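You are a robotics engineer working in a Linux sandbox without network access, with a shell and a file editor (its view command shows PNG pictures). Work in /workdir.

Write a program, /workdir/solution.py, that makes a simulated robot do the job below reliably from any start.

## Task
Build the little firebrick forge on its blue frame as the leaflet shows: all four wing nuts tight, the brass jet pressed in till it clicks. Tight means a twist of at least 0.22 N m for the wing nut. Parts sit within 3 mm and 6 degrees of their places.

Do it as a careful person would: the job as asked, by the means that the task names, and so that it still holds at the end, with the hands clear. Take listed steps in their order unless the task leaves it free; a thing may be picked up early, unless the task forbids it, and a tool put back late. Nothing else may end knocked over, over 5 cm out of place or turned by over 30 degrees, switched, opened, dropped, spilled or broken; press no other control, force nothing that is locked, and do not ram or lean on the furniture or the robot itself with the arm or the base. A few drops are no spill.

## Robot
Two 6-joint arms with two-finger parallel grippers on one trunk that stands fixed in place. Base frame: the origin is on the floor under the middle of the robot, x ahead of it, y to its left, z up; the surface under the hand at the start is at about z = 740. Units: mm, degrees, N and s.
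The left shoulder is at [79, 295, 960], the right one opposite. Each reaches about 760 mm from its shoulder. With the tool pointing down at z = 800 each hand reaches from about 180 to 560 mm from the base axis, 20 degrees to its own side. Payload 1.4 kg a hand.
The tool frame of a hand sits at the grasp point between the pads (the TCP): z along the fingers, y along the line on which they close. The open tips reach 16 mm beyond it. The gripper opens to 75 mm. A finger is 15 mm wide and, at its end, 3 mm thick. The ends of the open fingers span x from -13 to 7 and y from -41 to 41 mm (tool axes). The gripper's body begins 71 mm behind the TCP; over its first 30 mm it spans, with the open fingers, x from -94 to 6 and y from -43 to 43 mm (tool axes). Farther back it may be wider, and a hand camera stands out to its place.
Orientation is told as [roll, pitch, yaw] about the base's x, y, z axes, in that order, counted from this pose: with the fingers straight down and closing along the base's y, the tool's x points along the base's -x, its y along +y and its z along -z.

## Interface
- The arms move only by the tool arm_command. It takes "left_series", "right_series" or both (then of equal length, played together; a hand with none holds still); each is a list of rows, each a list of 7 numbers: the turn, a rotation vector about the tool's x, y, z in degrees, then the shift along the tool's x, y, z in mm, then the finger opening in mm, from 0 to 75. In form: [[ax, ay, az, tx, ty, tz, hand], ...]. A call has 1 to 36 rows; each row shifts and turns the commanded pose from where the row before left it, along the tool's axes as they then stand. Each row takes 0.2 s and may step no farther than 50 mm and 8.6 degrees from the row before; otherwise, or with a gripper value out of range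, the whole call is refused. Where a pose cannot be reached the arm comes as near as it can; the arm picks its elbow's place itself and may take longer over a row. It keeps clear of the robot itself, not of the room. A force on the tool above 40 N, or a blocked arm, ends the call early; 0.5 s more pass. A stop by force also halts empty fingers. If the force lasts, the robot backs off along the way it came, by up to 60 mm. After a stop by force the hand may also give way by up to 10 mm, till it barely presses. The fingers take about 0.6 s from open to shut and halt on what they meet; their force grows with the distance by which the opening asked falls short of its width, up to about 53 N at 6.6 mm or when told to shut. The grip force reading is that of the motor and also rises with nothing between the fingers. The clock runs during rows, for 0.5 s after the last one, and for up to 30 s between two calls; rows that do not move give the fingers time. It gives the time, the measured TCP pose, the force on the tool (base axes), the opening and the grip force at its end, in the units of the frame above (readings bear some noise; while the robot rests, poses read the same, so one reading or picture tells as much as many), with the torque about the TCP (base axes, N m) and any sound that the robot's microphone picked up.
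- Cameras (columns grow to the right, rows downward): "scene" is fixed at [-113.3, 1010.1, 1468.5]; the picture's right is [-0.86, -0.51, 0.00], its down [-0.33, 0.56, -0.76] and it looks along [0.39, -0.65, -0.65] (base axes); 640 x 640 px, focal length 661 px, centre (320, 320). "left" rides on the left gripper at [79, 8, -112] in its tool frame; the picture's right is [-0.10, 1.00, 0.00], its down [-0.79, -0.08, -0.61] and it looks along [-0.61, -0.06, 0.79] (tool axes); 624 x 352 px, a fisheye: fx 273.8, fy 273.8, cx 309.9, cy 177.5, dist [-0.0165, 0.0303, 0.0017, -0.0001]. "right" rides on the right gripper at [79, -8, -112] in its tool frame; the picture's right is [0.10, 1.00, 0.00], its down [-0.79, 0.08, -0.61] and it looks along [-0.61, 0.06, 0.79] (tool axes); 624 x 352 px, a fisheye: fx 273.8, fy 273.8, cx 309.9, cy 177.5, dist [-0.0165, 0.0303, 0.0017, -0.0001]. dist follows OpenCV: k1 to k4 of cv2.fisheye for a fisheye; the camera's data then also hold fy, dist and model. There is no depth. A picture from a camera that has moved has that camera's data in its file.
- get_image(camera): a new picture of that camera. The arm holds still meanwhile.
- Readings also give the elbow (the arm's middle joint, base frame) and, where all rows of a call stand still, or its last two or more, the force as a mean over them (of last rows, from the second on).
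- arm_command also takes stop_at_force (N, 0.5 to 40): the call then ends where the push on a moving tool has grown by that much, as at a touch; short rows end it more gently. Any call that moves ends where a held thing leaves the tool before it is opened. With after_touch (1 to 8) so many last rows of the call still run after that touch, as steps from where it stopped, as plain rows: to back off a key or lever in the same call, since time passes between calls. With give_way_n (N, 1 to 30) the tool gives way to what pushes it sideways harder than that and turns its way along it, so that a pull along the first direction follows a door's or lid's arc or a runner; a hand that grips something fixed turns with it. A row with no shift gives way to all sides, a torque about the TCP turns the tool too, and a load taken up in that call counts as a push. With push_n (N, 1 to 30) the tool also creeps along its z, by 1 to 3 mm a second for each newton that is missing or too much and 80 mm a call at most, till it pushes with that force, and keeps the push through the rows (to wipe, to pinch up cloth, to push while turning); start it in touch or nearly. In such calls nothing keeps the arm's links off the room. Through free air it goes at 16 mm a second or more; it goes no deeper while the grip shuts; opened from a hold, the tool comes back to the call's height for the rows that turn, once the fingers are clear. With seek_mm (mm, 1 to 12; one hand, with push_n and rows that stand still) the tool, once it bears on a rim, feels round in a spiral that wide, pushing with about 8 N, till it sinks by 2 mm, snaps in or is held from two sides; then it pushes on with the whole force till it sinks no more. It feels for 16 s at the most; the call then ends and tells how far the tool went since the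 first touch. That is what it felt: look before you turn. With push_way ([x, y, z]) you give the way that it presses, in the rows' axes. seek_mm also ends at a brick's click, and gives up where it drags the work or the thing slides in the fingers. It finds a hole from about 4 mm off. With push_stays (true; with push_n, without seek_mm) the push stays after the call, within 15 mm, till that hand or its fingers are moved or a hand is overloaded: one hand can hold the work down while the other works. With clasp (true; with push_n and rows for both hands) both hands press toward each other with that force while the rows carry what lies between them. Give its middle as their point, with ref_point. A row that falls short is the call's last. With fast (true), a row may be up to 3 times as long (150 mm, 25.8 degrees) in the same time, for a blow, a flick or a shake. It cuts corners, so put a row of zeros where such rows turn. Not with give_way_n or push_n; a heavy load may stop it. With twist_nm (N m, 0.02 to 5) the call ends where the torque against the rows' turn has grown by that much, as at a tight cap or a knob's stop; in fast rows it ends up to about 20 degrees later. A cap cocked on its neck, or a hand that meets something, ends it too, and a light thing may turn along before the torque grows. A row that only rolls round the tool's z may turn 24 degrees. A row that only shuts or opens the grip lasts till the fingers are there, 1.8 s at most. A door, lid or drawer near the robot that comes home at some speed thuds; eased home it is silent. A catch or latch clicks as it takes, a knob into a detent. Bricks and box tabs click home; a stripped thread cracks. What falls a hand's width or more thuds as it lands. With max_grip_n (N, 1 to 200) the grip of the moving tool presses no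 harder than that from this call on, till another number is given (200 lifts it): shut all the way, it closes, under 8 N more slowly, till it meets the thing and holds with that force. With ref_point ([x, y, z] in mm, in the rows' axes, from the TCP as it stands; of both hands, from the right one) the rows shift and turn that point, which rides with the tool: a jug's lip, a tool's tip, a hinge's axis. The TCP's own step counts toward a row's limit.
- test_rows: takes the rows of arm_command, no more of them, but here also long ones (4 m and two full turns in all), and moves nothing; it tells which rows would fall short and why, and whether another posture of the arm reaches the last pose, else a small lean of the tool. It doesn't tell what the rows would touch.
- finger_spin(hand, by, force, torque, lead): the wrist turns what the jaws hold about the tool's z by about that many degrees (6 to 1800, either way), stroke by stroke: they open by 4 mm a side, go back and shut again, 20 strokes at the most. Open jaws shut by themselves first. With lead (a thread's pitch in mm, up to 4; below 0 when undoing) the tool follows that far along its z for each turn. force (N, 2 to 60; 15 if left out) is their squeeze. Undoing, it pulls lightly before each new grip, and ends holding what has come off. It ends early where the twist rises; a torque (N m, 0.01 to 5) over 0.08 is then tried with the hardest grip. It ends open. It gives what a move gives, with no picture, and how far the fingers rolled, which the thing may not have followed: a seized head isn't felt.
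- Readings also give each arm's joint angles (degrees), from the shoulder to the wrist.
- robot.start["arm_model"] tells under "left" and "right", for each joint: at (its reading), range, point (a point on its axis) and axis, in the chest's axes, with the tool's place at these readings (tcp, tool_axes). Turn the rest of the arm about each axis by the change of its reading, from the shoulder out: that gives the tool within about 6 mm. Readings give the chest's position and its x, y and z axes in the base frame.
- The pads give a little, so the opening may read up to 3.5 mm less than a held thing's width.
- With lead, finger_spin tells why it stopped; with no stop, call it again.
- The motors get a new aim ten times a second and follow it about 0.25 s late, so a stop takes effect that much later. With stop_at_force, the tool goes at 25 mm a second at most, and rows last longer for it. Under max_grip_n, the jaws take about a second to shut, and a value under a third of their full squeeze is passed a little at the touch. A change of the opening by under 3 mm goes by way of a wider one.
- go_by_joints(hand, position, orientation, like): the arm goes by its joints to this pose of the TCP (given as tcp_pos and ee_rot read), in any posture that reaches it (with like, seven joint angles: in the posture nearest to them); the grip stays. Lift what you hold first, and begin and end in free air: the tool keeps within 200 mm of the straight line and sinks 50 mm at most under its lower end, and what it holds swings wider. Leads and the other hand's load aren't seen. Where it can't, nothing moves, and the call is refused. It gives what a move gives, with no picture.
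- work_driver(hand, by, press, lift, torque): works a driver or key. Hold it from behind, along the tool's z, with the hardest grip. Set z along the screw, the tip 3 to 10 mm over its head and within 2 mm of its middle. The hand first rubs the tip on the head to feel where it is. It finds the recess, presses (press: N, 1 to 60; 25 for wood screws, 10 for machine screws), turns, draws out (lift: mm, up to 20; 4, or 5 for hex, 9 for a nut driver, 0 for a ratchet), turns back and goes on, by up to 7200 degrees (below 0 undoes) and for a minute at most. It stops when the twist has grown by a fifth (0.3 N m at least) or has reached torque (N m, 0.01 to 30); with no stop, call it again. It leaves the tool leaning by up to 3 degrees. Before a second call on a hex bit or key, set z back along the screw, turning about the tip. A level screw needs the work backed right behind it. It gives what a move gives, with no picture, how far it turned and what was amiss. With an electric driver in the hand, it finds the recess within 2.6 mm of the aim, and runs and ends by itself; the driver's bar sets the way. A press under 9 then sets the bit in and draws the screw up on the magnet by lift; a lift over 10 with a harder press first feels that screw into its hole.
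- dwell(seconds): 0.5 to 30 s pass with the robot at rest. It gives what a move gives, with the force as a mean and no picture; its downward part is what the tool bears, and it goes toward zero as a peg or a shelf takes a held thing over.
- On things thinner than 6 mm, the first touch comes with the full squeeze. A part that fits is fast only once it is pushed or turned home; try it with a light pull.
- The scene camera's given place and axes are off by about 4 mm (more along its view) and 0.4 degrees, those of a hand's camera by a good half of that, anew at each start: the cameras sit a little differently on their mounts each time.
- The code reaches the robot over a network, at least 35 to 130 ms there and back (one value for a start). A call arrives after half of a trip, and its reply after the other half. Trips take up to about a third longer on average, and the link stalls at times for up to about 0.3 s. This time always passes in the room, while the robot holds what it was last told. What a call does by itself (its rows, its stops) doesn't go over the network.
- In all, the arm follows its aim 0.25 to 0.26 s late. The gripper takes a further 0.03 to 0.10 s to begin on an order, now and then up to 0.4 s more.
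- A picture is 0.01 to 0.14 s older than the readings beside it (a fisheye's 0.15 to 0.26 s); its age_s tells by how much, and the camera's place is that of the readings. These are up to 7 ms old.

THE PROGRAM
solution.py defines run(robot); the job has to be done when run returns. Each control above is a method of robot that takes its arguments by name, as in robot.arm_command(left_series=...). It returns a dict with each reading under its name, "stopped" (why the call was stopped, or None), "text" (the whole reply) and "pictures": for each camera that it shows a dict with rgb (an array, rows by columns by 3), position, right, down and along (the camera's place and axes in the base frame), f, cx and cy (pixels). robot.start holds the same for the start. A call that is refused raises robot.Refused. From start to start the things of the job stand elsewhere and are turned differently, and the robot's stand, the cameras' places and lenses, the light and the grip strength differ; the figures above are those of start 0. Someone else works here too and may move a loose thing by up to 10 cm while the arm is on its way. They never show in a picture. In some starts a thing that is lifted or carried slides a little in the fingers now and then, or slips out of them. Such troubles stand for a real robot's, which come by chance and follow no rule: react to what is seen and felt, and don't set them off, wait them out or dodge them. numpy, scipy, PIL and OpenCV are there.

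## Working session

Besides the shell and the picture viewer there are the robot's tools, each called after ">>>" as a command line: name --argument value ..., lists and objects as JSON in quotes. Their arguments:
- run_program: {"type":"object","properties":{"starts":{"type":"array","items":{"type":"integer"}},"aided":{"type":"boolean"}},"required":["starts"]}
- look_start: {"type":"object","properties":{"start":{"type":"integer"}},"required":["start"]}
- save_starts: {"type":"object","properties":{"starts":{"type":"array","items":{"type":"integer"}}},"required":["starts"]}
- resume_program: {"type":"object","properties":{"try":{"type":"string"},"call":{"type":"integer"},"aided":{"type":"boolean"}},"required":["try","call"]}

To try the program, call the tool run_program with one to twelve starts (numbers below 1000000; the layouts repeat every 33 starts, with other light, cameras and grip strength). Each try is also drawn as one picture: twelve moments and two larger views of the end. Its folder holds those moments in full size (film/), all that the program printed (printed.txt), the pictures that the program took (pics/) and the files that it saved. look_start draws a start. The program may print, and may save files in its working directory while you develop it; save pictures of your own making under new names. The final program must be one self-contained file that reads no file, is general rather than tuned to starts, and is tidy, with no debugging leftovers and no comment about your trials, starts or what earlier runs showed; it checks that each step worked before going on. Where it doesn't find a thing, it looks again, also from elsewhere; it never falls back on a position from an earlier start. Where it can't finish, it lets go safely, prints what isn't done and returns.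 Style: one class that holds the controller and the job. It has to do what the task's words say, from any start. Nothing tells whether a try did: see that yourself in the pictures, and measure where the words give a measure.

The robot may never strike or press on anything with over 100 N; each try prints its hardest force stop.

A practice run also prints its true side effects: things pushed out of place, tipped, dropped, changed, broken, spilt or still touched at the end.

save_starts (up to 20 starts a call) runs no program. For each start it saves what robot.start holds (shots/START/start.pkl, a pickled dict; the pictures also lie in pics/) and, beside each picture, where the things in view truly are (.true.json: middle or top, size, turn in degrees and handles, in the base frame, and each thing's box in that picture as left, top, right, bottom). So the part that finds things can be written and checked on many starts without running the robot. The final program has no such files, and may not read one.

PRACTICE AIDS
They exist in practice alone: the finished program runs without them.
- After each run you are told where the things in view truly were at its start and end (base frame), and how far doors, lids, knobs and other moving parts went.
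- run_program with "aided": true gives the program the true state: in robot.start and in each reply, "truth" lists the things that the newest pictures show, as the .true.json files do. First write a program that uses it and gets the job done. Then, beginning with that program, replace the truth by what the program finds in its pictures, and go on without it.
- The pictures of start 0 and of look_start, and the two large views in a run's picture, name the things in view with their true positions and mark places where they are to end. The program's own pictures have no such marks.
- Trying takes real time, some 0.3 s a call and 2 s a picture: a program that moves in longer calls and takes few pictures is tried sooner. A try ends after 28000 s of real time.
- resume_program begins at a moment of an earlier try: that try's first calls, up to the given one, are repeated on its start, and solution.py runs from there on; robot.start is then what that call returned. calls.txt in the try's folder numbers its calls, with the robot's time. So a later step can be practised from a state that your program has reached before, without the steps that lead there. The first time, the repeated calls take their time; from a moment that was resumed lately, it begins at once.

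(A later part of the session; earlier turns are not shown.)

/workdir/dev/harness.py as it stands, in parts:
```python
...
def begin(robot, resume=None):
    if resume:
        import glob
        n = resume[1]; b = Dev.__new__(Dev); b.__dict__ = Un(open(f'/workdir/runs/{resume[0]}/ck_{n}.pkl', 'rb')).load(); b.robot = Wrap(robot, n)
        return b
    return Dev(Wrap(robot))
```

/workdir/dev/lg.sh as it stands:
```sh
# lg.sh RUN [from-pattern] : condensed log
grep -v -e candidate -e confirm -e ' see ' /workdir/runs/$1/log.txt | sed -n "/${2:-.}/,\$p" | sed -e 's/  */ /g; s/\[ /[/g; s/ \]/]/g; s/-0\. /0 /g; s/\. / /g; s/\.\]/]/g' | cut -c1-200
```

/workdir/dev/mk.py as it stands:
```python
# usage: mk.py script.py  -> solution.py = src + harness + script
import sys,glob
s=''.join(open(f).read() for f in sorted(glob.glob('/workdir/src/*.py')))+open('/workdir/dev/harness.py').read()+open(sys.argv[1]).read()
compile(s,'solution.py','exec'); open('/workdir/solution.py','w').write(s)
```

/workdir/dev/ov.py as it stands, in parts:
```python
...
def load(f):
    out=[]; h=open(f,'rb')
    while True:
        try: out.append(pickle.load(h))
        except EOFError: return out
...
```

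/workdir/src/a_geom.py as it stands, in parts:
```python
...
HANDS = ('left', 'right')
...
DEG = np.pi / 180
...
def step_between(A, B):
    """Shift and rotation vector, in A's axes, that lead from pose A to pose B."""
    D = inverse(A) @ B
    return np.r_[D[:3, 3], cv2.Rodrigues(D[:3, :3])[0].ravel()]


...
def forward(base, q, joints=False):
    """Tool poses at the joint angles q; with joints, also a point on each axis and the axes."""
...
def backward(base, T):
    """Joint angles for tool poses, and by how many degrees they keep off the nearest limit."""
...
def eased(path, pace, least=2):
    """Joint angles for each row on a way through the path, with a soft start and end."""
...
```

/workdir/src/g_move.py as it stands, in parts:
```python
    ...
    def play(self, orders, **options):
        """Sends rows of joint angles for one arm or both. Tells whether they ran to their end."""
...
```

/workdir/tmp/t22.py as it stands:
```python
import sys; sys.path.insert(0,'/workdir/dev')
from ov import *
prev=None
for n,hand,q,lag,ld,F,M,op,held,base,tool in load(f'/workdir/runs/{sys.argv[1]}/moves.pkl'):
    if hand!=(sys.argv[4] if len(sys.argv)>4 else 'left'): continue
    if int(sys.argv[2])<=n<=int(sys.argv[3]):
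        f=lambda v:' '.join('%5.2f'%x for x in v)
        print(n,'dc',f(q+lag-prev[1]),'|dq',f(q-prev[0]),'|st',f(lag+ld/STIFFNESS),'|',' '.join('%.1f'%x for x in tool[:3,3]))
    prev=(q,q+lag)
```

>>> run_program --starts '[9,4,2]' --aided true

```text
start 9: the program ran to its end; ended at 154 s after 97 calls; force stops 0; side effects: bf slab is still touched; picture: runs/019_start9/film.png
truly, at the start (base frame, mm): forge frame middle [451.0, 1.0, 822.0], turned -79.0 degrees; flat firebrick middle [291.0, 186.0, 756.0], turned -3.0 degrees; flat firebrick middle [490.0, 171.0, 756.0], turned -2.0 degrees; flat firebrick middle [301.0, 264.0, 756.0], turned 2.0 degrees; flat firebrick middle [504.0, 285.0, 756.0], turned 0.0 degrees; flat firebrick middle [300.0, 412.0, 756.0], turned 169.0 degrees; bored firebrick middle [476.0, 367.0, 756.0], turned 9.0 degrees; long firebrick middle [470.0, -145.0, 768.0], turned -91.0 degrees; clamp bar middle [233.0, -34.0, 745.0], turned -88.0 degrees; long firebrick middle [504.0, -231.0, 768.0], turned -87.0 degrees; clamp bar middle [298.0, 41.0, 745.0], turned -86.0 degrees; short firebrick middle [653.0, -301.0, 768.0], turned -179.0 degrees; burner nozzle middle [264.0, -398.0, 763.0], turned -7.0 degrees; burner pipe middle [324.0, -298.0, 796.0], turned -111.0 degrees; air bell middle [468.0, -413.0, 765.0], turned 94.0 degrees; wing nut middle [308.0, -142.0, 749.0], turned 107.0 degrees
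truly, at the end (base frame, mm): forge frame middle [418.0, -2.0, 822.0], turned -88.0 degrees; flat firebrick middle [291.0, 186.0, 756.0], turned -3.0 degrees; flat firebrick middle [490.0, 171.0, 756.0], turned -2.0 degrees; flat firebrick middle [301.0, 264.0, 756.0], turned 2.0 degrees; flat firebrick middle [469.0, 1.0, 786.0], turned -88.0 degrees; flat firebrick middle [300.0, 412.0, 756.0], turned 169.0 degrees; bored firebrick middle [476.0, 367.0, 756.0], turned 9.0 degrees; long firebrick middle [470.0, -145.0, 768.0], turned -91.0 degrees; clamp bar middle [233.0, -34.0, 745.0], turned -88.0 degrees; long firebrick middle [504.0, -231.0, 768.0], turned -87.0 degrees; clamp bar middle [298.0, 41.0, 745.0], turned -86.0 degrees; short firebrick middle [653.0, -301.0, 768.0], turned -179.0 degrees; burner nozzle middle [264.0, -398.0, 763.0], turned -7.0 degrees; burner pipe middle [324.0, -298.0, 796.0], turned -111.0 degrees; air bell middle [468.0, -413.0, 765.0], turned 94.0 degrees; wing nut middle [308.0, -142.0, 749.0], turned 107.0 degrees
setback the flat does not go into its place 0

start 4: the program ran to its end; ended at 178 s after 115 calls; force stops 0; side effects: none; picture: runs/019_start4/film.png
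truly, at the start (base frame, mm): forge frame middle [494.0, -2.0, 822.0], turned -1.0 degrees; flat firebrick middle [327.0, 167.0, 756.0], turned 3.0 degrees; flat firebrick middle [507.0, 149.0, 756.0], turned 0.0 degrees; flat firebrick middle [363.0, 288.0, 756.0], turned 23.0 degrees; flat firebrick middle [581.0, 283.0, 756.0], turned -6.0 degrees; flat firebrick middle [399.0, 487.0, 756.0], turned -16.0 degrees; bored firebrick middle [554.0, 451.0, 756.0], turned -67.0 degrees; long firebrick middle [514.0, -163.0, 768.0], turned -103.0 degrees; clamp bar middle [273.0, 20.0, 745.0], turned -85.0 degrees; long firebrick middle [449.0, -304.0, 768.0], turned 180.0 degrees; clamp bar middle [333.0, 14.0, 745.0], turned 93.0 degrees; short firebrick middle [610.0, -454.0, 768.0], turned 101.0 degrees; burner nozzle middle [667.0, -98.0, 763.0], turned -112.0 degrees; burner pipe middle [375.0, -182.0, 796.0], turned -73.0 degrees; air bell middle [664.0, -217.0, 765.0], turned 135.0 degrees; wing nut middle [608.0, -302.0, 749.0], turned -160.0 degrees
truly, at the end (base frame, mm): forge frame middle [394.0, -6.0, 822.0], turned -1.0 degrees; flat firebrick middle [327.0, 167.0, 756.0], turned 3.0 degrees; flat firebrick middle [396.0, 50.0, 776.0], turned -1.0 degrees; flat firebrick middle [363.0, 288.0, 756.0], turned 23.0 degrees; flat firebrick middle [393.0, -16.0, 776.0], turned -1.0 degrees; flat firebrick middle [399.0, 487.0, 756.0], turned -16.0 degrees; bored firebrick middle [554.0, 451.0, 756.0], turned -67.0 degrees; long firebrick middle [514.0, -163.0, 768.0], turned -103.0 degrees; clamp bar middle [273.0, 20.0, 745.0], turned -85.0 degrees; long firebrick middle [449.0, -304.0, 768.0], turned 180.0 degrees; clamp bar middle [375.0, 377.0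, 745.0], turned -180.0 degrees; short firebrick middle [610.0, -454.0, 768.0], turned 101.0 degrees; burner nozzle middle [667.0, -98.0, 763.0], turned -112.0 degrees; burner pipe middle [375.0, -182.0, 796.0], turned -73.0 degrees; air bell middle [664.0, -217.0, 765.0], turned 135.0 degrees; wing nut middle [608.0, -302.0, 749.0], turned -160.0 degrees
setback no room to push the brick home 1

start 2: the program ran to its end; ended at 161 s after 106 calls; force stops 0; side effects: none; picture: runs/019_start2/film.png
truly, at the start (base frame, mm): forge frame middle [476.0, 150.0, 822.0], turned -94.0 degrees; flat firebrick middle [274.0, 367.0, 756.0], turned -4.0 degrees; flat firebrick middle [456.0, 337.0, 756.0], turned 23.0 degrees; flat firebrick middle [275.0, 471.0, 756.0], turned -8.0 degrees; flat firebrick middle [479.0, 455.0, 756.0], turned 1.0 degrees; flat firebrick middle [284.0, 622.0, 756.0], turned -101.0 degrees; bored firebrick middle [501.0, 633.0, 756.0], turned 22.0 degrees; long firebrick middle [445.0, -24.0, 768.0], turned -97.0 degrees; clamp bar middle [230.0, 148.0, 745.0], turned 77.0 degrees; long firebrick middle [599.0, -112.0, 768.0], turned -105.0 degrees; clamp bar middle [320.0, 187.0, 745.0], turned -101.0 degrees; short firebrick middle [340.0, -253.0, 768.0], turned 40.0 degrees; burner nozzle middle [280.0, -62.0, 763.0], turned 123.0 degrees; burner pipe middle [425.0, -168.0, 796.0], turned -87.0 degrees; air bell middle [434.0, -258.0, 765.0], turned 85.0 degrees; wing nut middle [353.0, -104.0, 749.0], turned -94.0 degrees
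truly, at the end (base frame, mm): forge frame middle [421.0, 34.0, 822.0], turned -88.0 degrees; flat firebrick middle [459.0, 230.0, 756.0], turned 0.0 degrees; flat firebrick middle [456.0, 337.0, 756.0], turned 23.0 degrees; flat firebrick middle [302.0, 452.0, 756.0], turned 0.0 degrees; flat firebrick middle [479.0, 455.0, 756.0], turned 1.0 degrees; flat firebrick middle [255.0, 575.0, 756.0], turned -90.0 degrees; bored firebrick middle [501.0, 633.0, 756.0], turned 22.0 degrees; long firebrick middle [455.0, 527.0, 768.0], turned -90.0 degrees; clamp bar middle [230.0, 148.0, 745.0], turned 77.0 degrees; long firebrick middle [599.0, -112.0, 768.0], turned -105.0 degrees; clamp bar middle [320.0, 187.0, 745.0], turned -101.0 degrees; short firebrick middle [340.0, -253.0, 768.0], turned 40.0 degrees; burner nozzle middle [280.0, -62.0, 763.0], turned 123.0 degrees; burner pipe middle [425.0, -168.0, 796.0], turned -87.0 degrees; air bell middle [434.0, -258.0, 765.0], turned 85.0 degrees; wing nut middle [353.0, -104.0, 749.0], turned -94.0 degrees
setback no way to bring a flat to its place 0
```

```bash
cd /workdir && for s in 9 4 2; do echo == $s; sh dev/lg.sh 019_start$s FETCH | grep -v -e inhand -e CHECK | head -60; done
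```

```text
== 9
[39 65] FETCH flat 12.87 [0.3, -inf]
[39 65] PICK flat left [467.5 287.7 779.8] tilt 10 [-36 0 23.5] [-3 39.6 98.5 29.1 2.3 2.6]
[43 72] settle 1 [1 0.4 0.2] 0.14
[44 74] settle 0 [1 0.5 -0.6] 0.14
[45 75] grip 54.50
[47 77] BRING [473.1 1.1 760] 4.03 [-35.7 55.6 63.2 53 -5.7 -53.5]
[48 82] excess [0 0 0 5.2 0 0]
[57 90] settle 6 [-8.8 7.4 12.1] -0.21
[65 98] settle 6 [12.2 -7.7 -2.8] 0.28
[67 101] peck [0 0] -> [11 -7.6 40.1] [-0.5 -28.6 0.1] [0 3.5 -1.3 -1.5 -0.4 -0.3]
[69 105] peck [-6 4.5] -> [6.3 -10.8 7.8] [3 -5.7 -1.9] [1.4 10.1 -14.9 11.5 1.8 0.4]
[71 109] peck [-6 6] -> [5.8 -9.3 7.7] [3.6 -5.9 -0.6] [1.4 9.9 -14.8 11.7 1 0.4]
[73 112] peck [-6 6] -> [6.5 -8.8 8.8] [3.8 -5.9 -0.6] [1.4 10.1 -14.4 12 1.1 0.7]
[75 116] peck [-6 6] -> [6.5 -8.3 8.9] [3.9 -5.8 -0.3] [1.5 9.8 -13.7 11.8 0.9 0.6]
[77 119] peck [-6 6] -> [6.7 -8.7 8.3] [3.9 -5.8 -0.2] [1.5 10 -14.2 12 0.9 0.6]
[79 123] peck [-6 6] -> [6.4 -8.1 8.4] [4 -5.4 -0.2] [1.5 9.3 -12.9 11.4 0.8 0.6]
[81 126] peck [-6 6] -> [7.2 -3.4 8.2] [4.8 -5 -0.6] [1.5 9.1 -12.5 11.9 0 0.9]
[83 130] peck [-6 6] -> [7.4 -4.8 8.1] [4.2 -5.3 -0.1] [1.4 9.1 -12.6 11.5 0.4 0.6]
[85 133] peck [-6 6] -> [7 -4.9 8.8] [4.5 -5.6 -1.3] [1.4 8.8 -12 11.4 0.3 0.6]
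[87 136] peck [-6 6] -> [7.2 -6 9] [4.4 -5.8 -0.7] [1.5 9.3 -12.9 11.8 0.3 1]
[89 140] peck [-6 6] -> [6.8 -6.1 9.2] [4.4 -5.9 -0.5] [1.5 9.8 -13.7 12.3 0.4 0.9]
[91 143] peck [-6 6] -> [6.7 -6 9.6] [4.5 -6.2 -0.3] [1.4 10.2 -14.4 12.7 0.6 0.7]
[93 147] peck [-6 6] -> [6.8 -5.9 9.2] [4.2 -6.3 0] [1.3 9.1 -12.3 11.6 0.8 0.6]
[95 150] peck [-6 6] -> [5.8 -0.1 9.4] [5.7 -6.1 0] [1.1 9.7 -13.3 13.1 0.3 0.7]
[97 153] peck [-6 6] -> [5.8 -2.5 9.8] [4.8 -6.4 0.1] [1.2 9 -11.8 11.8 0.5 0.6]
== 4
[54 92] FETCH flat 16.11 [3.6, 1.3]
[54 92] PICK flat left [485.9 149.4 779.7] tilt 10 [-24 0 23.5] [-18.4 52.7 74.8 45.8 2.5 19.4]
[61 103] settle 4 [1.1 0 1.6] -0.21
[63 106] settle 1 [0.5 0.7 1] 0.22
[64 107] grip 54.40
[66 109] BRING [399.1 49.1 760] 3.82 [-36.4 40.4 93.1 41.6 4.4 36.3]
[70 115] settle 1 [0.7 -0.2 3.4] 0.03
[71 118] settle 0 [2.7 2.2 0.5] 0.20
[73 121] peck [0 0] -> [-1.8 -2 6.8] [-0.1 0.2 -0.2] [0.3 1.3 1.1 -1.2 0 -0.3]
[75 124] peck [1.1 1.2] -> [-0.8 -1 7] [-0.2 0 -0.1] [0 1.6 0.7 -0.8 0.2 -0.1]
[77 126] peck [1.6 1.8] -> [-0.6 -0.5 6.7] [-0.2 0.2 -0.2] [0.1 1.5 0.7 -0.8 0.3 0]
[79 129] peck [2 2.1] -> [0.7 -0.7 3.8] [-0.7 -1.3 -0.3] [0.1 1.2 0.2 0.2 0.3 0]
[81 131] sunk [1.6 -1.6 3] [-0.1 -0.8 0] [0.1 2.4 0.1 0.2 -0.2 0.1]
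[83 134] peck [1 3.1] -> [-0.6 -0.5 5.9] [-0.3 0.8 0.2] [0.2 1.4 0.9 -0.6 0.3 -0.2]
[85 136] peck [1.4 3.3] -> [-0.8 0 6.9] [-0.5 0.2 -0.2] [0.1 1.6 0.7 -0.7 0.6 0.1]
[87 139] peck [1.9 3.4] -> [-0.4 -0.6 6.8] [-0.6 0.3 -0.2] [0.2 1.6 0.7 -0.6 0.6 0.1]
[89 142] peck [2.1 3.7] -> [1.3 -0.4 3.6] [-0.8 -1 -0.3] [0.1 1.2 0.3 0.3 0.6 0.1]
[91 143] sunk [1.3 -1.3 2.4] [0.2 0.4 0.5] [0 2.3 0.4 -0.1 -0.1 -0]
[95 148] DONE flat [0.7 -1.3 -0.1] [0.1 -0.1 0.6]
[95 148] FETCH flat 16.73 [4.1, 4.2]
[95 148] PICK flat left [581.6 283.3 780] tilt 19 [0 0 24.3] [-1.5 61.6 58.6 43.9 -1.9 -2.9]
[98 154] settle 1 [2.5 1.5 -2] -0.30
[101 157] settle 2 [-0.4 1.7 0.6] 0.12
[102 159] grip 54.40
[104 161] BRING [396.6 -15.9 760.1] 5.86 [-43.5 46.4 81.9 41 11.7 42.6]
[107 168] settle 0 [-0.9 0.9 -2.5] 0.00
[109 171] peck [0 0] -> [-2.1 -1.5 6.6] [-0.5 0.4 -0.3] [-0.1 1.5 0.6 -0.6 0.5 0.1]
[111 174] peck [1.3 0.9] -> [-0.9 0 1] [0.1 0.3 0] [0.1 1 0.3 0.2 0.2 0]
[115 178] push? [-1.1 -9.9 -0] [0.1 -0.1 0.1]
== 2
[56 98] FETCH flat -inf [-9.3, -8.9]
[56 98] PARK flat [455 230] 24.76
[56 98] PICK flat left [272.4 368.9 772.6] tilt 1 [0 0 16.1] [13.8 20.7 135.3 24.8 0.9 -16.7]
[61 109] settle 2 [1.2 -0.1 0.1] -0.15
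[62 110] settle 0 [2 0.4 0.8] -0.09
[63 112] grip 54.60
[65 113] BRING [455 230 740] 12.59 [-9.6 52.4 79.3 50.4 0.5 10.1]
[68 119] settle 0 [-1 -1.7 1.1] -0.10
[74 124] FETCH flat -inf [-9.3, -8.9]
[74 124] PARK flat [305 455] 24.89
[74 124] PICK flat left [271 474.5 773.3] tilt 10 [0 0 17] [36.2 21.7 131.6 20.8 -5.2 -43]
[77 129] settle 1 [2.8 0.4 -0.7] -0.14
[78 130] settle 0 [1.8 0.1 -0.2] -0.02
[79 132] grip 54.60
[81 133] BRING [305 455 740] 12.52 [29.9 24.1 128 20.8 -2.7 -29]
[84 137] settle 0 [2.6 -1 1.1] -0.05
[90 142] FETCH flat -inf [-9.3, -8.9]
[90 142] PARK flat [255 580] 24.92
[90 142] PICK flat left [282 624.7 773.3] tilt 10 [0 0 17] [55.4 40.7 98.1 32.7 6 23.4]
[93 148] settle 1 [0.1 1.8 -1.4] 0.28
[94 149] settle 0 [1 0.3 -0.6] 0.16
[95 151] grip 54.60
[97 152] BRING [255 580 740] 12.46 [55.4 32.1 114.2 26.5 7.3 34.9]
[100 155] settle 0 [2.6 1 1.3] 0.09
```

```bash
cd /workdir && python dev/ov.py 019_start9 1 2 47 49 67 69; sed -n '/^\[47 /,/^\[69 /p' runs/019_start9/log.txt | cut -c1-150; python tmp/t22.py 019_start9 46 60
```

```text
[47 77]   see frame 307 0.85 0.89 flat 193 0.89 0.99
[47 77]   inhand [1.1 0.2 0.2] [-0.1 -0.9  0.3]
[47 77] BRING [473.1   1.1 760. ] 4.03 [-35.7  55.6  63.2  53.   -5.7 -53.5]
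[48 82]   excess [0.  0.  0.  5.2 0.  0. ]
[49 82]   see frame 216 0.61 0.81 flat 192 0.91 0.99
[49 82]   inhand [ 0.  -0.  -0.3] [ 0.   0.1 -0. ]
[49 82] CHECKPOINT held flat
[57 90]   settle 6 [-8.8  7.4 12.1] -0.21
[65 98]   settle 6 [12.2 -7.7 -2.8] 0.28
[67 101]   see frame 224 0.76 0.86 ~ flat 125 0.69 0.87
[67 101]   inhand [16.3 -0.1 24.3] [ -0.2 -29.4  -0.1]
[67 101]   peck [0. 0.] -> [11.  -7.6 40.1] [ -0.5 -28.6   0.1] [ 0.   3.5 -1.3 -1.5 -0.4 -0.3]
[69 105]   see frame 135 0.81 0.81 flat 103 0.46 0.87
46 dc -0.06 -5.41 -3.02  5.93 -0.17 -0.25 |dq -0.02 -3.18 -1.93  5.67  0.01 -0.01 |st  0.01 -1.05 -0.45  0.01 -0.05 -0.07 | 464.3 287.1 807.9
48 dc -33.04 20.33 -68.84 53.58 -8.13 -55.54 |dq -32.68 18.79 -68.76 47.54 -7.71 -55.38 |st -0.35  0.59 -0.49  6.09 -0.30 -0.21 | 490.7 27.6 957.4
50 dc -0.13 -1.05  2.01 -0.65 -0.44 -0.31 |dq -0.12 -0.64  2.58  0.69 -0.01 -0.01 |st -0.37  0.17 -1.07  4.72 -0.73 -0.51 | 479.1 34.7 950.0
51 dc -0.17  0.59 -0.13 -3.67 -0.40 -0.27 |dq  0.02  0.22 -0.80 -0.62 -0.49 -0.59 |st -0.56  0.54 -0.39  1.68 -0.62 -0.19 | 481.6 31.3 951.9
52 dc -0.19  0.14 -0.53 -0.63 -0.03  0.70 |dq -0.22 -0.30  1.70  0.20  0.09  0.49 |st -0.52  0.98 -2.62  0.84 -0.74  0.02 | 475.3 34.0 946.2
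53 dc -0.04  0.39  1.42  0.21 -0.11 -0.09 |dq -0.25 -0.10  0.81  0.11 -0.09  0.00 |st -0.31  1.46 -2.01  0.93 -0.75 -0.08 | 471.9 33.7 943.7
54 dc  0.63  0.47  0.81  0.12 -0.03 -0.11 |dq  0.47  0.16  0.33 -0.10 -0.40  0.00 |st -0.15  1.78 -1.53  1.15 -0.37 -0.18 | 472.8 35.9 941.3
55 dc -0.20  0.17  0.33 -0.10  0.94 -0.12 |dq -0.06 -0.21  0.80 -0.49  0.12 -0.09 |st -0.28  2.16 -2.00  1.54  0.45 -0.21 | 472.7 35.8 939.7
56 dc -0.19 -0.21  0.80 -0.49  0.36 -0.05 |dq -0.14 -0.33  0.68 -0.40  0.00  0.09 |st -0.33  2.28 -1.88  1.45  0.81 -0.36 | 471.6 34.9 939.5
57 dc -0.08 -0.33  0.68 -0.40  0.32 -0.15 |dq -0.16 -0.07  0.03  0.32  0.49 -0.00 |st -0.24  2.02 -1.23  0.72  0.62 -0.51 | 470.4 35.9 940.2
58 dc  0.19 -4.20 33.21 -29.77 -0.73  0.55 |dq  0.26 -4.12 33.57 -28.73 -0.01  0.21 |st -0.31  1.94 -1.58 -0.33 -0.10 -0.16 | 461.7 46.4 827.0
59 dc -0.29  0.01  0.38 -0.08 -0.09 -0.15 |dq -0.06  0.26  0.50 -0.33 -0.09 -0.10 |st -0.54  1.69 -1.70 -0.08 -0.10 -0.21 | 459.9 46.9 822.7
60 dc -0.24  0.26  0.50  0.49 -0.02 -0.07 |dq -0.30  0.03  0.77  0.02  0.00 -0.00 |st -0.48  1.92 -1.98  0.38 -0.13 -0.27 | 455.0 47.4 819.2
```

View /workdir/tmp/m.png

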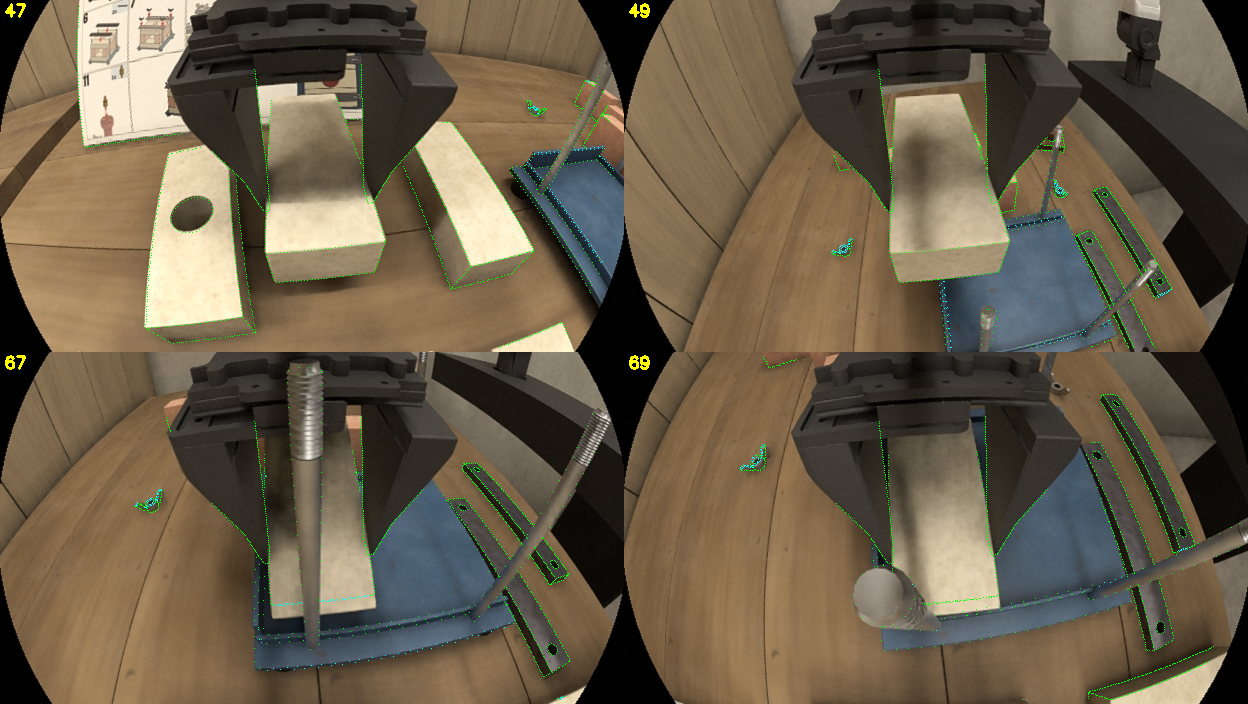

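```bash
cd /workdir && cat > dev/x_lim.py <<'E'
def run(robot):
    b=begin(robot); arm=b.arms[0]; R=[]
    def test(qs):
        P=[arm.aim,*forward(arm.base,np.array(qs,float))]
        rows=[np.r_[s[3:]/DEG,s[:3],55].round(5).tolist() for s in (step_between(A,B) for A,B in zip(P,P[1:]))]
        r=robot.test_rows(left_series=rows); R.append((qs,r['text']))
    for q5 in (0,-20,20):
        for q6 in (0,-25,-53,53,-85,110):
            test([[-20,20,70,60,q5/2,q6/2],[-35,50,30,60,q5,q6]]+[[-35,50,30,a,q5,q6] for a in range(66,92,2)])
    test([[-20,20,70,60,0,0]]+[[-20,50,a,50,0,0] for a in range(40,12,-2)])
    test([[-20,20,70,60,0,0]]+[[-20,30,90,40,0,a] for a in (50,100,110,114,116,118,120,122)])
    test([[-20,20,70,60,0,0]]+[[-20,30,110,a,0,0] for a in range(0,-95,-6)])
    test([[0,20,70,60,0,0]]+[[0,0,a,-30,0,0] for a in range(130,180,4)])
    pickle.dump(R,open('R.pkl','wb'))
E
python dev/mk.py dev/x_lim.py; python - <<'E'
import sys; sys.path.insert(0,'/workdir/dev')
from ov import *
for d in load('/workdir/runs/019_start9/moves.pkl'):
    if d[0] in (48,50,51,52,68,70): print(d[0],d[2],d[2]+d[3])
E
```

```text
48 [-35.8   54.81  28.01  82.21  -5.4  -52.79] [-36.16  54.81  27.17  88.15  -5.8  -53.01]
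50 [-35.92  54.17  30.59  82.9   -5.41 -52.8 ] [-36.29  53.76  29.18  87.5   -6.24 -53.32]
51 [-35.9   54.39  29.78  82.28  -5.9  -53.39] [-36.46  54.34  29.05  83.83  -6.64 -53.59]
52 [-36.12  54.09  31.48  82.48  -5.81 -52.91] [-36.64  54.49  28.53  83.2   -6.67 -52.9 ]
68 [-43.28  74.49  29.3   81.32  15.21 -46.2 ] [-41.85  84.04  14.13  92.88  17.39 -45.85]
70 [-43.24  74.88  29.09  81.6   15.39 -45.  ] [-41.8   84.2   14.06  93.32  16.85 -44.64]
```

>>> run_program --starts '[9]' --aided true

```text
start 9: the program ran to its end; ended at 2 s after 22 calls; force stops 0; side effects: none; picture: runs/020_start9/film.png
truly, at the start (base frame, mm): forge frame middle [451.0, 1.0, 822.0], turned -79.0 degrees; flat firebrick middle [291.0, 186.0, 756.0], turned -3.0 degrees; flat firebrick middle [490.0, 171.0, 756.0], turned -2.0 degrees; flat firebrick middle [301.0, 264.0, 756.0], turned 2.0 degrees; flat firebrick middle [504.0, 285.0, 756.0], turned 0.0 degrees; flat firebrick middle [300.0, 412.0, 756.0], turned 169.0 degrees; bored firebrick middle [476.0, 367.0, 756.0], turned 9.0 degrees; long firebrick middle [470.0, -145.0, 768.0], turned -91.0 degrees; clamp bar middle [233.0, -34.0, 745.0], turned -88.0 degrees; long firebrick middle [504.0, -231.0, 768.0], turned -87.0 degrees; clamp bar middle [298.0, 41.0, 745.0], turned -86.0 degrees; short firebrick middle [653.0, -301.0, 768.0], turned -179.0 degrees; burner nozzle middle [264.0, -398.0, 763.0], turned -7.0 degrees; burner pipe middle [324.0, -298.0, 796.0], turned -111.0 degrees; air bell middle [468.0, -413.0, 765.0], turned 94.0 degrees; wing nut middle [308.0, -142.0, 749.0], turned 107.0 degrees
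truly, at the end (base frame, mm): forge frame middle [451.0, 1.0, 822.0], turned -79.0 degrees; flat firebrick middle [291.0, 186.0, 756.0], turned -3.0 degrees; flat firebrick middle [490.0, 171.0, 756.0], turned -2.0 degrees; flat firebrick middle [301.0, 264.0, 756.0], turned 2.0 degrees; flat firebrick middle [504.0, 285.0, 756.0], turned 0.0 degrees; flat firebrick middle [300.0, 412.0, 756.0], turned 169.0 degrees; bored firebrick middle [476.0, 367.0, 756.0], turned 9.0 degrees; long firebrick middle [470.0, -145.0, 768.0], turned -91.0 degrees; clamp bar middle [233.0, -34.0, 745.0], turned -88.0 degrees; long firebrick middle [504.0, -231.0, 768.0], turned -87.0 degrees; clamp bar middle [298.0, 41.0, 745.0], turned -86.0 degrees; short firebrick middle [653.0, -301.0, 768.0], turned -179.0 degrees; burner nozzle middle [264.0, -398.0, 763.0], turned -7.0 degrees; burner pipe middle [324.0, -298.0, 796.0], turned -111.0 degrees; air bell middle [468.0, -413.0, 765.0], turned 94.0 degrees; wing nut middle [308.0, -142.0, 749.0], turned 107.0 degrees
```

```bash
cd /workdir && python - <<'E'
import pickle
R=pickle.load(open('runs/020_start9/R.pkl','rb'))
for k,(q,t) in enumerate(R): print(q[-1],t[:700 if k in (2,18) else 200].replace('\n',' | '))
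E
```

```text
[-35, 50, 30, 90, 0, 0] every row is in reach
[-35, 50, 30, 90, 0, -25] every row is in reach
[-35, 50, 30, 90, 0, -53] every row is in reach
[-35, 50, 30, 90, 0, 53] every row is in reach
[-35, 50, 30, 90, 0, -85] every row is in reach
[-35, 50, 30, 90, 0, 110] every row is in reach
[-35, 50, 30, 90, -20, 0] every row is in reach
[-35, 50, 30, 90, -20, -25] every row is in reach
[-35, 50, 30, 90, -20, -53] every row is in reach
[-35, 50, 30, 90, -20, 53] every row is in reach
[-35, 50, 30, 90, -20, -85] every row is in reach
[-35, 50, 30, 90, -20, 110] every row is in reach
[-35, 50, 30, 90, 20, 0] every row is in reach
[-35, 50, 30, 90, 20, -25] every row is in reach
[-35, 50, 30, 90, 20, -53] every row is in reach
[-35, 50, 30, 90, 20, 53] every row is in reach
[-35, 50, 30, 90, 20, -85] every row is in reach
[-35, 50, 30, 90, 20, 110] every row is in reach
[-20, 50, 14, 50, 0, 0] every row is in reach
[-20, 30, 90, 40, 0, 122] left hand would fall short: row 9 (row 9: joint 6 at its end (1 is at the shoulder); short by 2.0 mm and 4.0 degrees; no clear posture reaches the last pose from here; it does with the tool turned by 
[-20, 30, 110, -90, 0, 0] left hand would fall short: row 17 (row 17: joint 4 at its end (1 is at the shoulder); short by 4.0 mm and 1.0 degrees; no clear posture reaches the last pose from here; it does with the tool turned b
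[0, 0, 178, -30, 0, 0] left hand would fall short: row 12, 13, 14 (row 12: the arm would meet the robot's body; short by 24.0 mm and 3.0 degrees; no clear posture reaches the last pose from here)
```

```bash
cd /workdir && python - <<'E'
import sys; sys.path.insert(0,'/workdir/dev')
from ov import *
for r in ('019_start9','019_start4','019_start2','016_start18','014_start13'):
  S=load(f'/workdir/runs/{r}/seen.pkl')
  for h in HANDS:
    s=[x for x in S if x[1]==h]; k=max(s,key=lambda x:(x[6]+x[7])[3])
    print(r,h,s[-1][8][:6],'max J4',k[6][3].round(1),k[7][3].round(1))
st=pickle.load(open('/workdir/shots/9/start.pkl','rb')); print(st['arm_model']['left']['range'])
E
```

```text
019_start9 left [ 0.87  0.96 -0.59  3.17 -2.01 -0.42] max J4 81.5 12.1
019_start9 right [-0.62  0.54 -0.08  2.34  2.35 -0.23] max J4 76.9 0.4
019_start4 left [-0.4   0.39 -0.24 -2.61  0.51 -1.47] max J4 77.0 0.5
019_start4 right [ 0.08  0.12  0.23 -1.92 -1.54  1.36] max J4 76.9 0.4
019_start2 left [ 0.42  0.59  1.02 -1.43 -1.04 -1.22] max J4 77.5 -0.0
019_start2 right [-0.54  0.86  0.21 -0.03  1.75  1.08] max J4 77.0 0.3
016_start18 left [-0.23  0.82 -0.4   1.89  0.03 -2.51] max J4 77.4 0.1
016_start18 right [-0.42  0.24  0.24 -1.75  0.7   3.13] max J4 76.9 0.3
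014_start13 left [0.12 0.58 0.13 0.76 0.16 1.65] max J4 77.4 0.1
014_start13 right [ 0.01  0.6   0.24  0.19 -0.51  2.54] max J4 77.1 0.2
[[-148.0, 173.0], [-88.0, 118.0], [0.0, 0.0], [2.0, 175.0], [-88.0, 88.0], [2.0, 178.0], [-118.0, 118.0]]
```

```bash
cd /workdir && cat > dev/x_lim.py <<'E'
def run(robot):
    b=begin(robot)
    def go(q):
        b.play({a:eased(np.linspace(backward(a.base,a.aim)[0],q,16),45) for a in b.arms})
    for q5,q6 in ((0,0),(0,-25),(0,-53),(0,-90),(0,53),(20,-53),(-20,-53)):
        go([5,30,40,70,q5,q6]); o=[]
        for a4 in (82,87):
            go([5,30,40,a4,q5,q6]); o+=[a.q[3] for a in b.arms]
        print(q5,q6,np.array(o))
        go([5,30,40,70,q5,q6])
E
python dev/mk.py dev/x_lim.py
```

```text
(no output)
```

>>> run_program --starts '[9]' --aided true

```text
start 9: the program ran to its end; ended at 51 s after 28 calls; force stops 0; side effects: none; picture: runs/021_start9/film.png
truly, at the start (base frame, mm): forge frame middle [451.0, 1.0, 822.0], turned -79.0 degrees; flat firebrick middle [291.0, 186.0, 756.0], turned -3.0 degrees; flat firebrick middle [490.0, 171.0, 756.0], turned -2.0 degrees; flat firebrick middle [301.0, 264.0, 756.0], turned 2.0 degrees; flat firebrick middle [504.0, 285.0, 756.0], turned 0.0 degrees; flat firebrick middle [300.0, 412.0, 756.0], turned 169.0 degrees; bored firebrick middle [476.0, 367.0, 756.0], turned 9.0 degrees; long firebrick middle [470.0, -145.0, 768.0], turned -91.0 degrees; clamp bar middle [233.0, -34.0, 745.0], turned -88.0 degrees; long firebrick middle [504.0, -231.0, 768.0], turned -87.0 degrees; clamp bar middle [298.0, 41.0, 745.0], turned -86.0 degrees; short firebrick middle [653.0, -301.0, 768.0], turned -179.0 degrees; burner nozzle middle [264.0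, -398.0, 763.0], turned -7.0 degrees; burner pipe middle [324.0, -298.0, 796.0], turned -111.0 degrees; air bell middle [468.0, -413.0, 765.0], turned 94.0 degrees; wing nut middle [308.0, -142.0, 749.0], turned 107.0 degrees
truly, at the end (base frame, mm): forge frame middle [451.0, 1.0, 822.0], turned -79.0 degrees; flat firebrick middle [291.0, 186.0, 756.0], turned -3.0 degrees; flat firebrick middle [490.0, 171.0, 756.0], turned -2.0 degrees; flat firebrick middle [301.0, 264.0, 756.0], turned 2.0 degrees; flat firebrick middle [504.0, 285.0, 756.0], turned 0.0 degrees; flat firebrick middle [300.0, 412.0, 756.0], turned 169.0 degrees; bored firebrick middle [476.0, 367.0, 756.0], turned 9.0 degrees; long firebrick middle [470.0, -145.0, 768.0], turned -91.0 degrees; clamp bar middle [233.0, -34.0, 745.0], turned -88.0 degrees; long firebrick middle [504.0, -231.0, 768.0], turned -87.0 degrees; clamp bar middle [298.0, 41.0, 745.0], turned -86.0 degrees; short firebrick middle [653.0, -301.0, 768.0], turned -179.0 degrees; burner nozzle middle [264.0, -398.0, 763.0], turned -7.0 degrees; burner pipe middle [324.0, -298.0, 796.0], turned -111.0 degrees; air bell middle [468.0, -413.0, 765.0], turned 94.0 degrees; wing nut middle [308.0, -142.0, 749.0], turned 107.0 degrees
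0 0 [81.8 82.  84.6 85.9]
0 -25 [81.4 82.4 84.7 85.9]
0 -53 [81.8 81.1 84.6 85.9]
0 -90 [81.8 81.4 84.6 85.9]
0 53 [80.4 81.2 84.7 85.9]
20 -53 [81.2 81.  84.8 85.6]
-20 -53 [80.9 81.  84.7 86. ]
```

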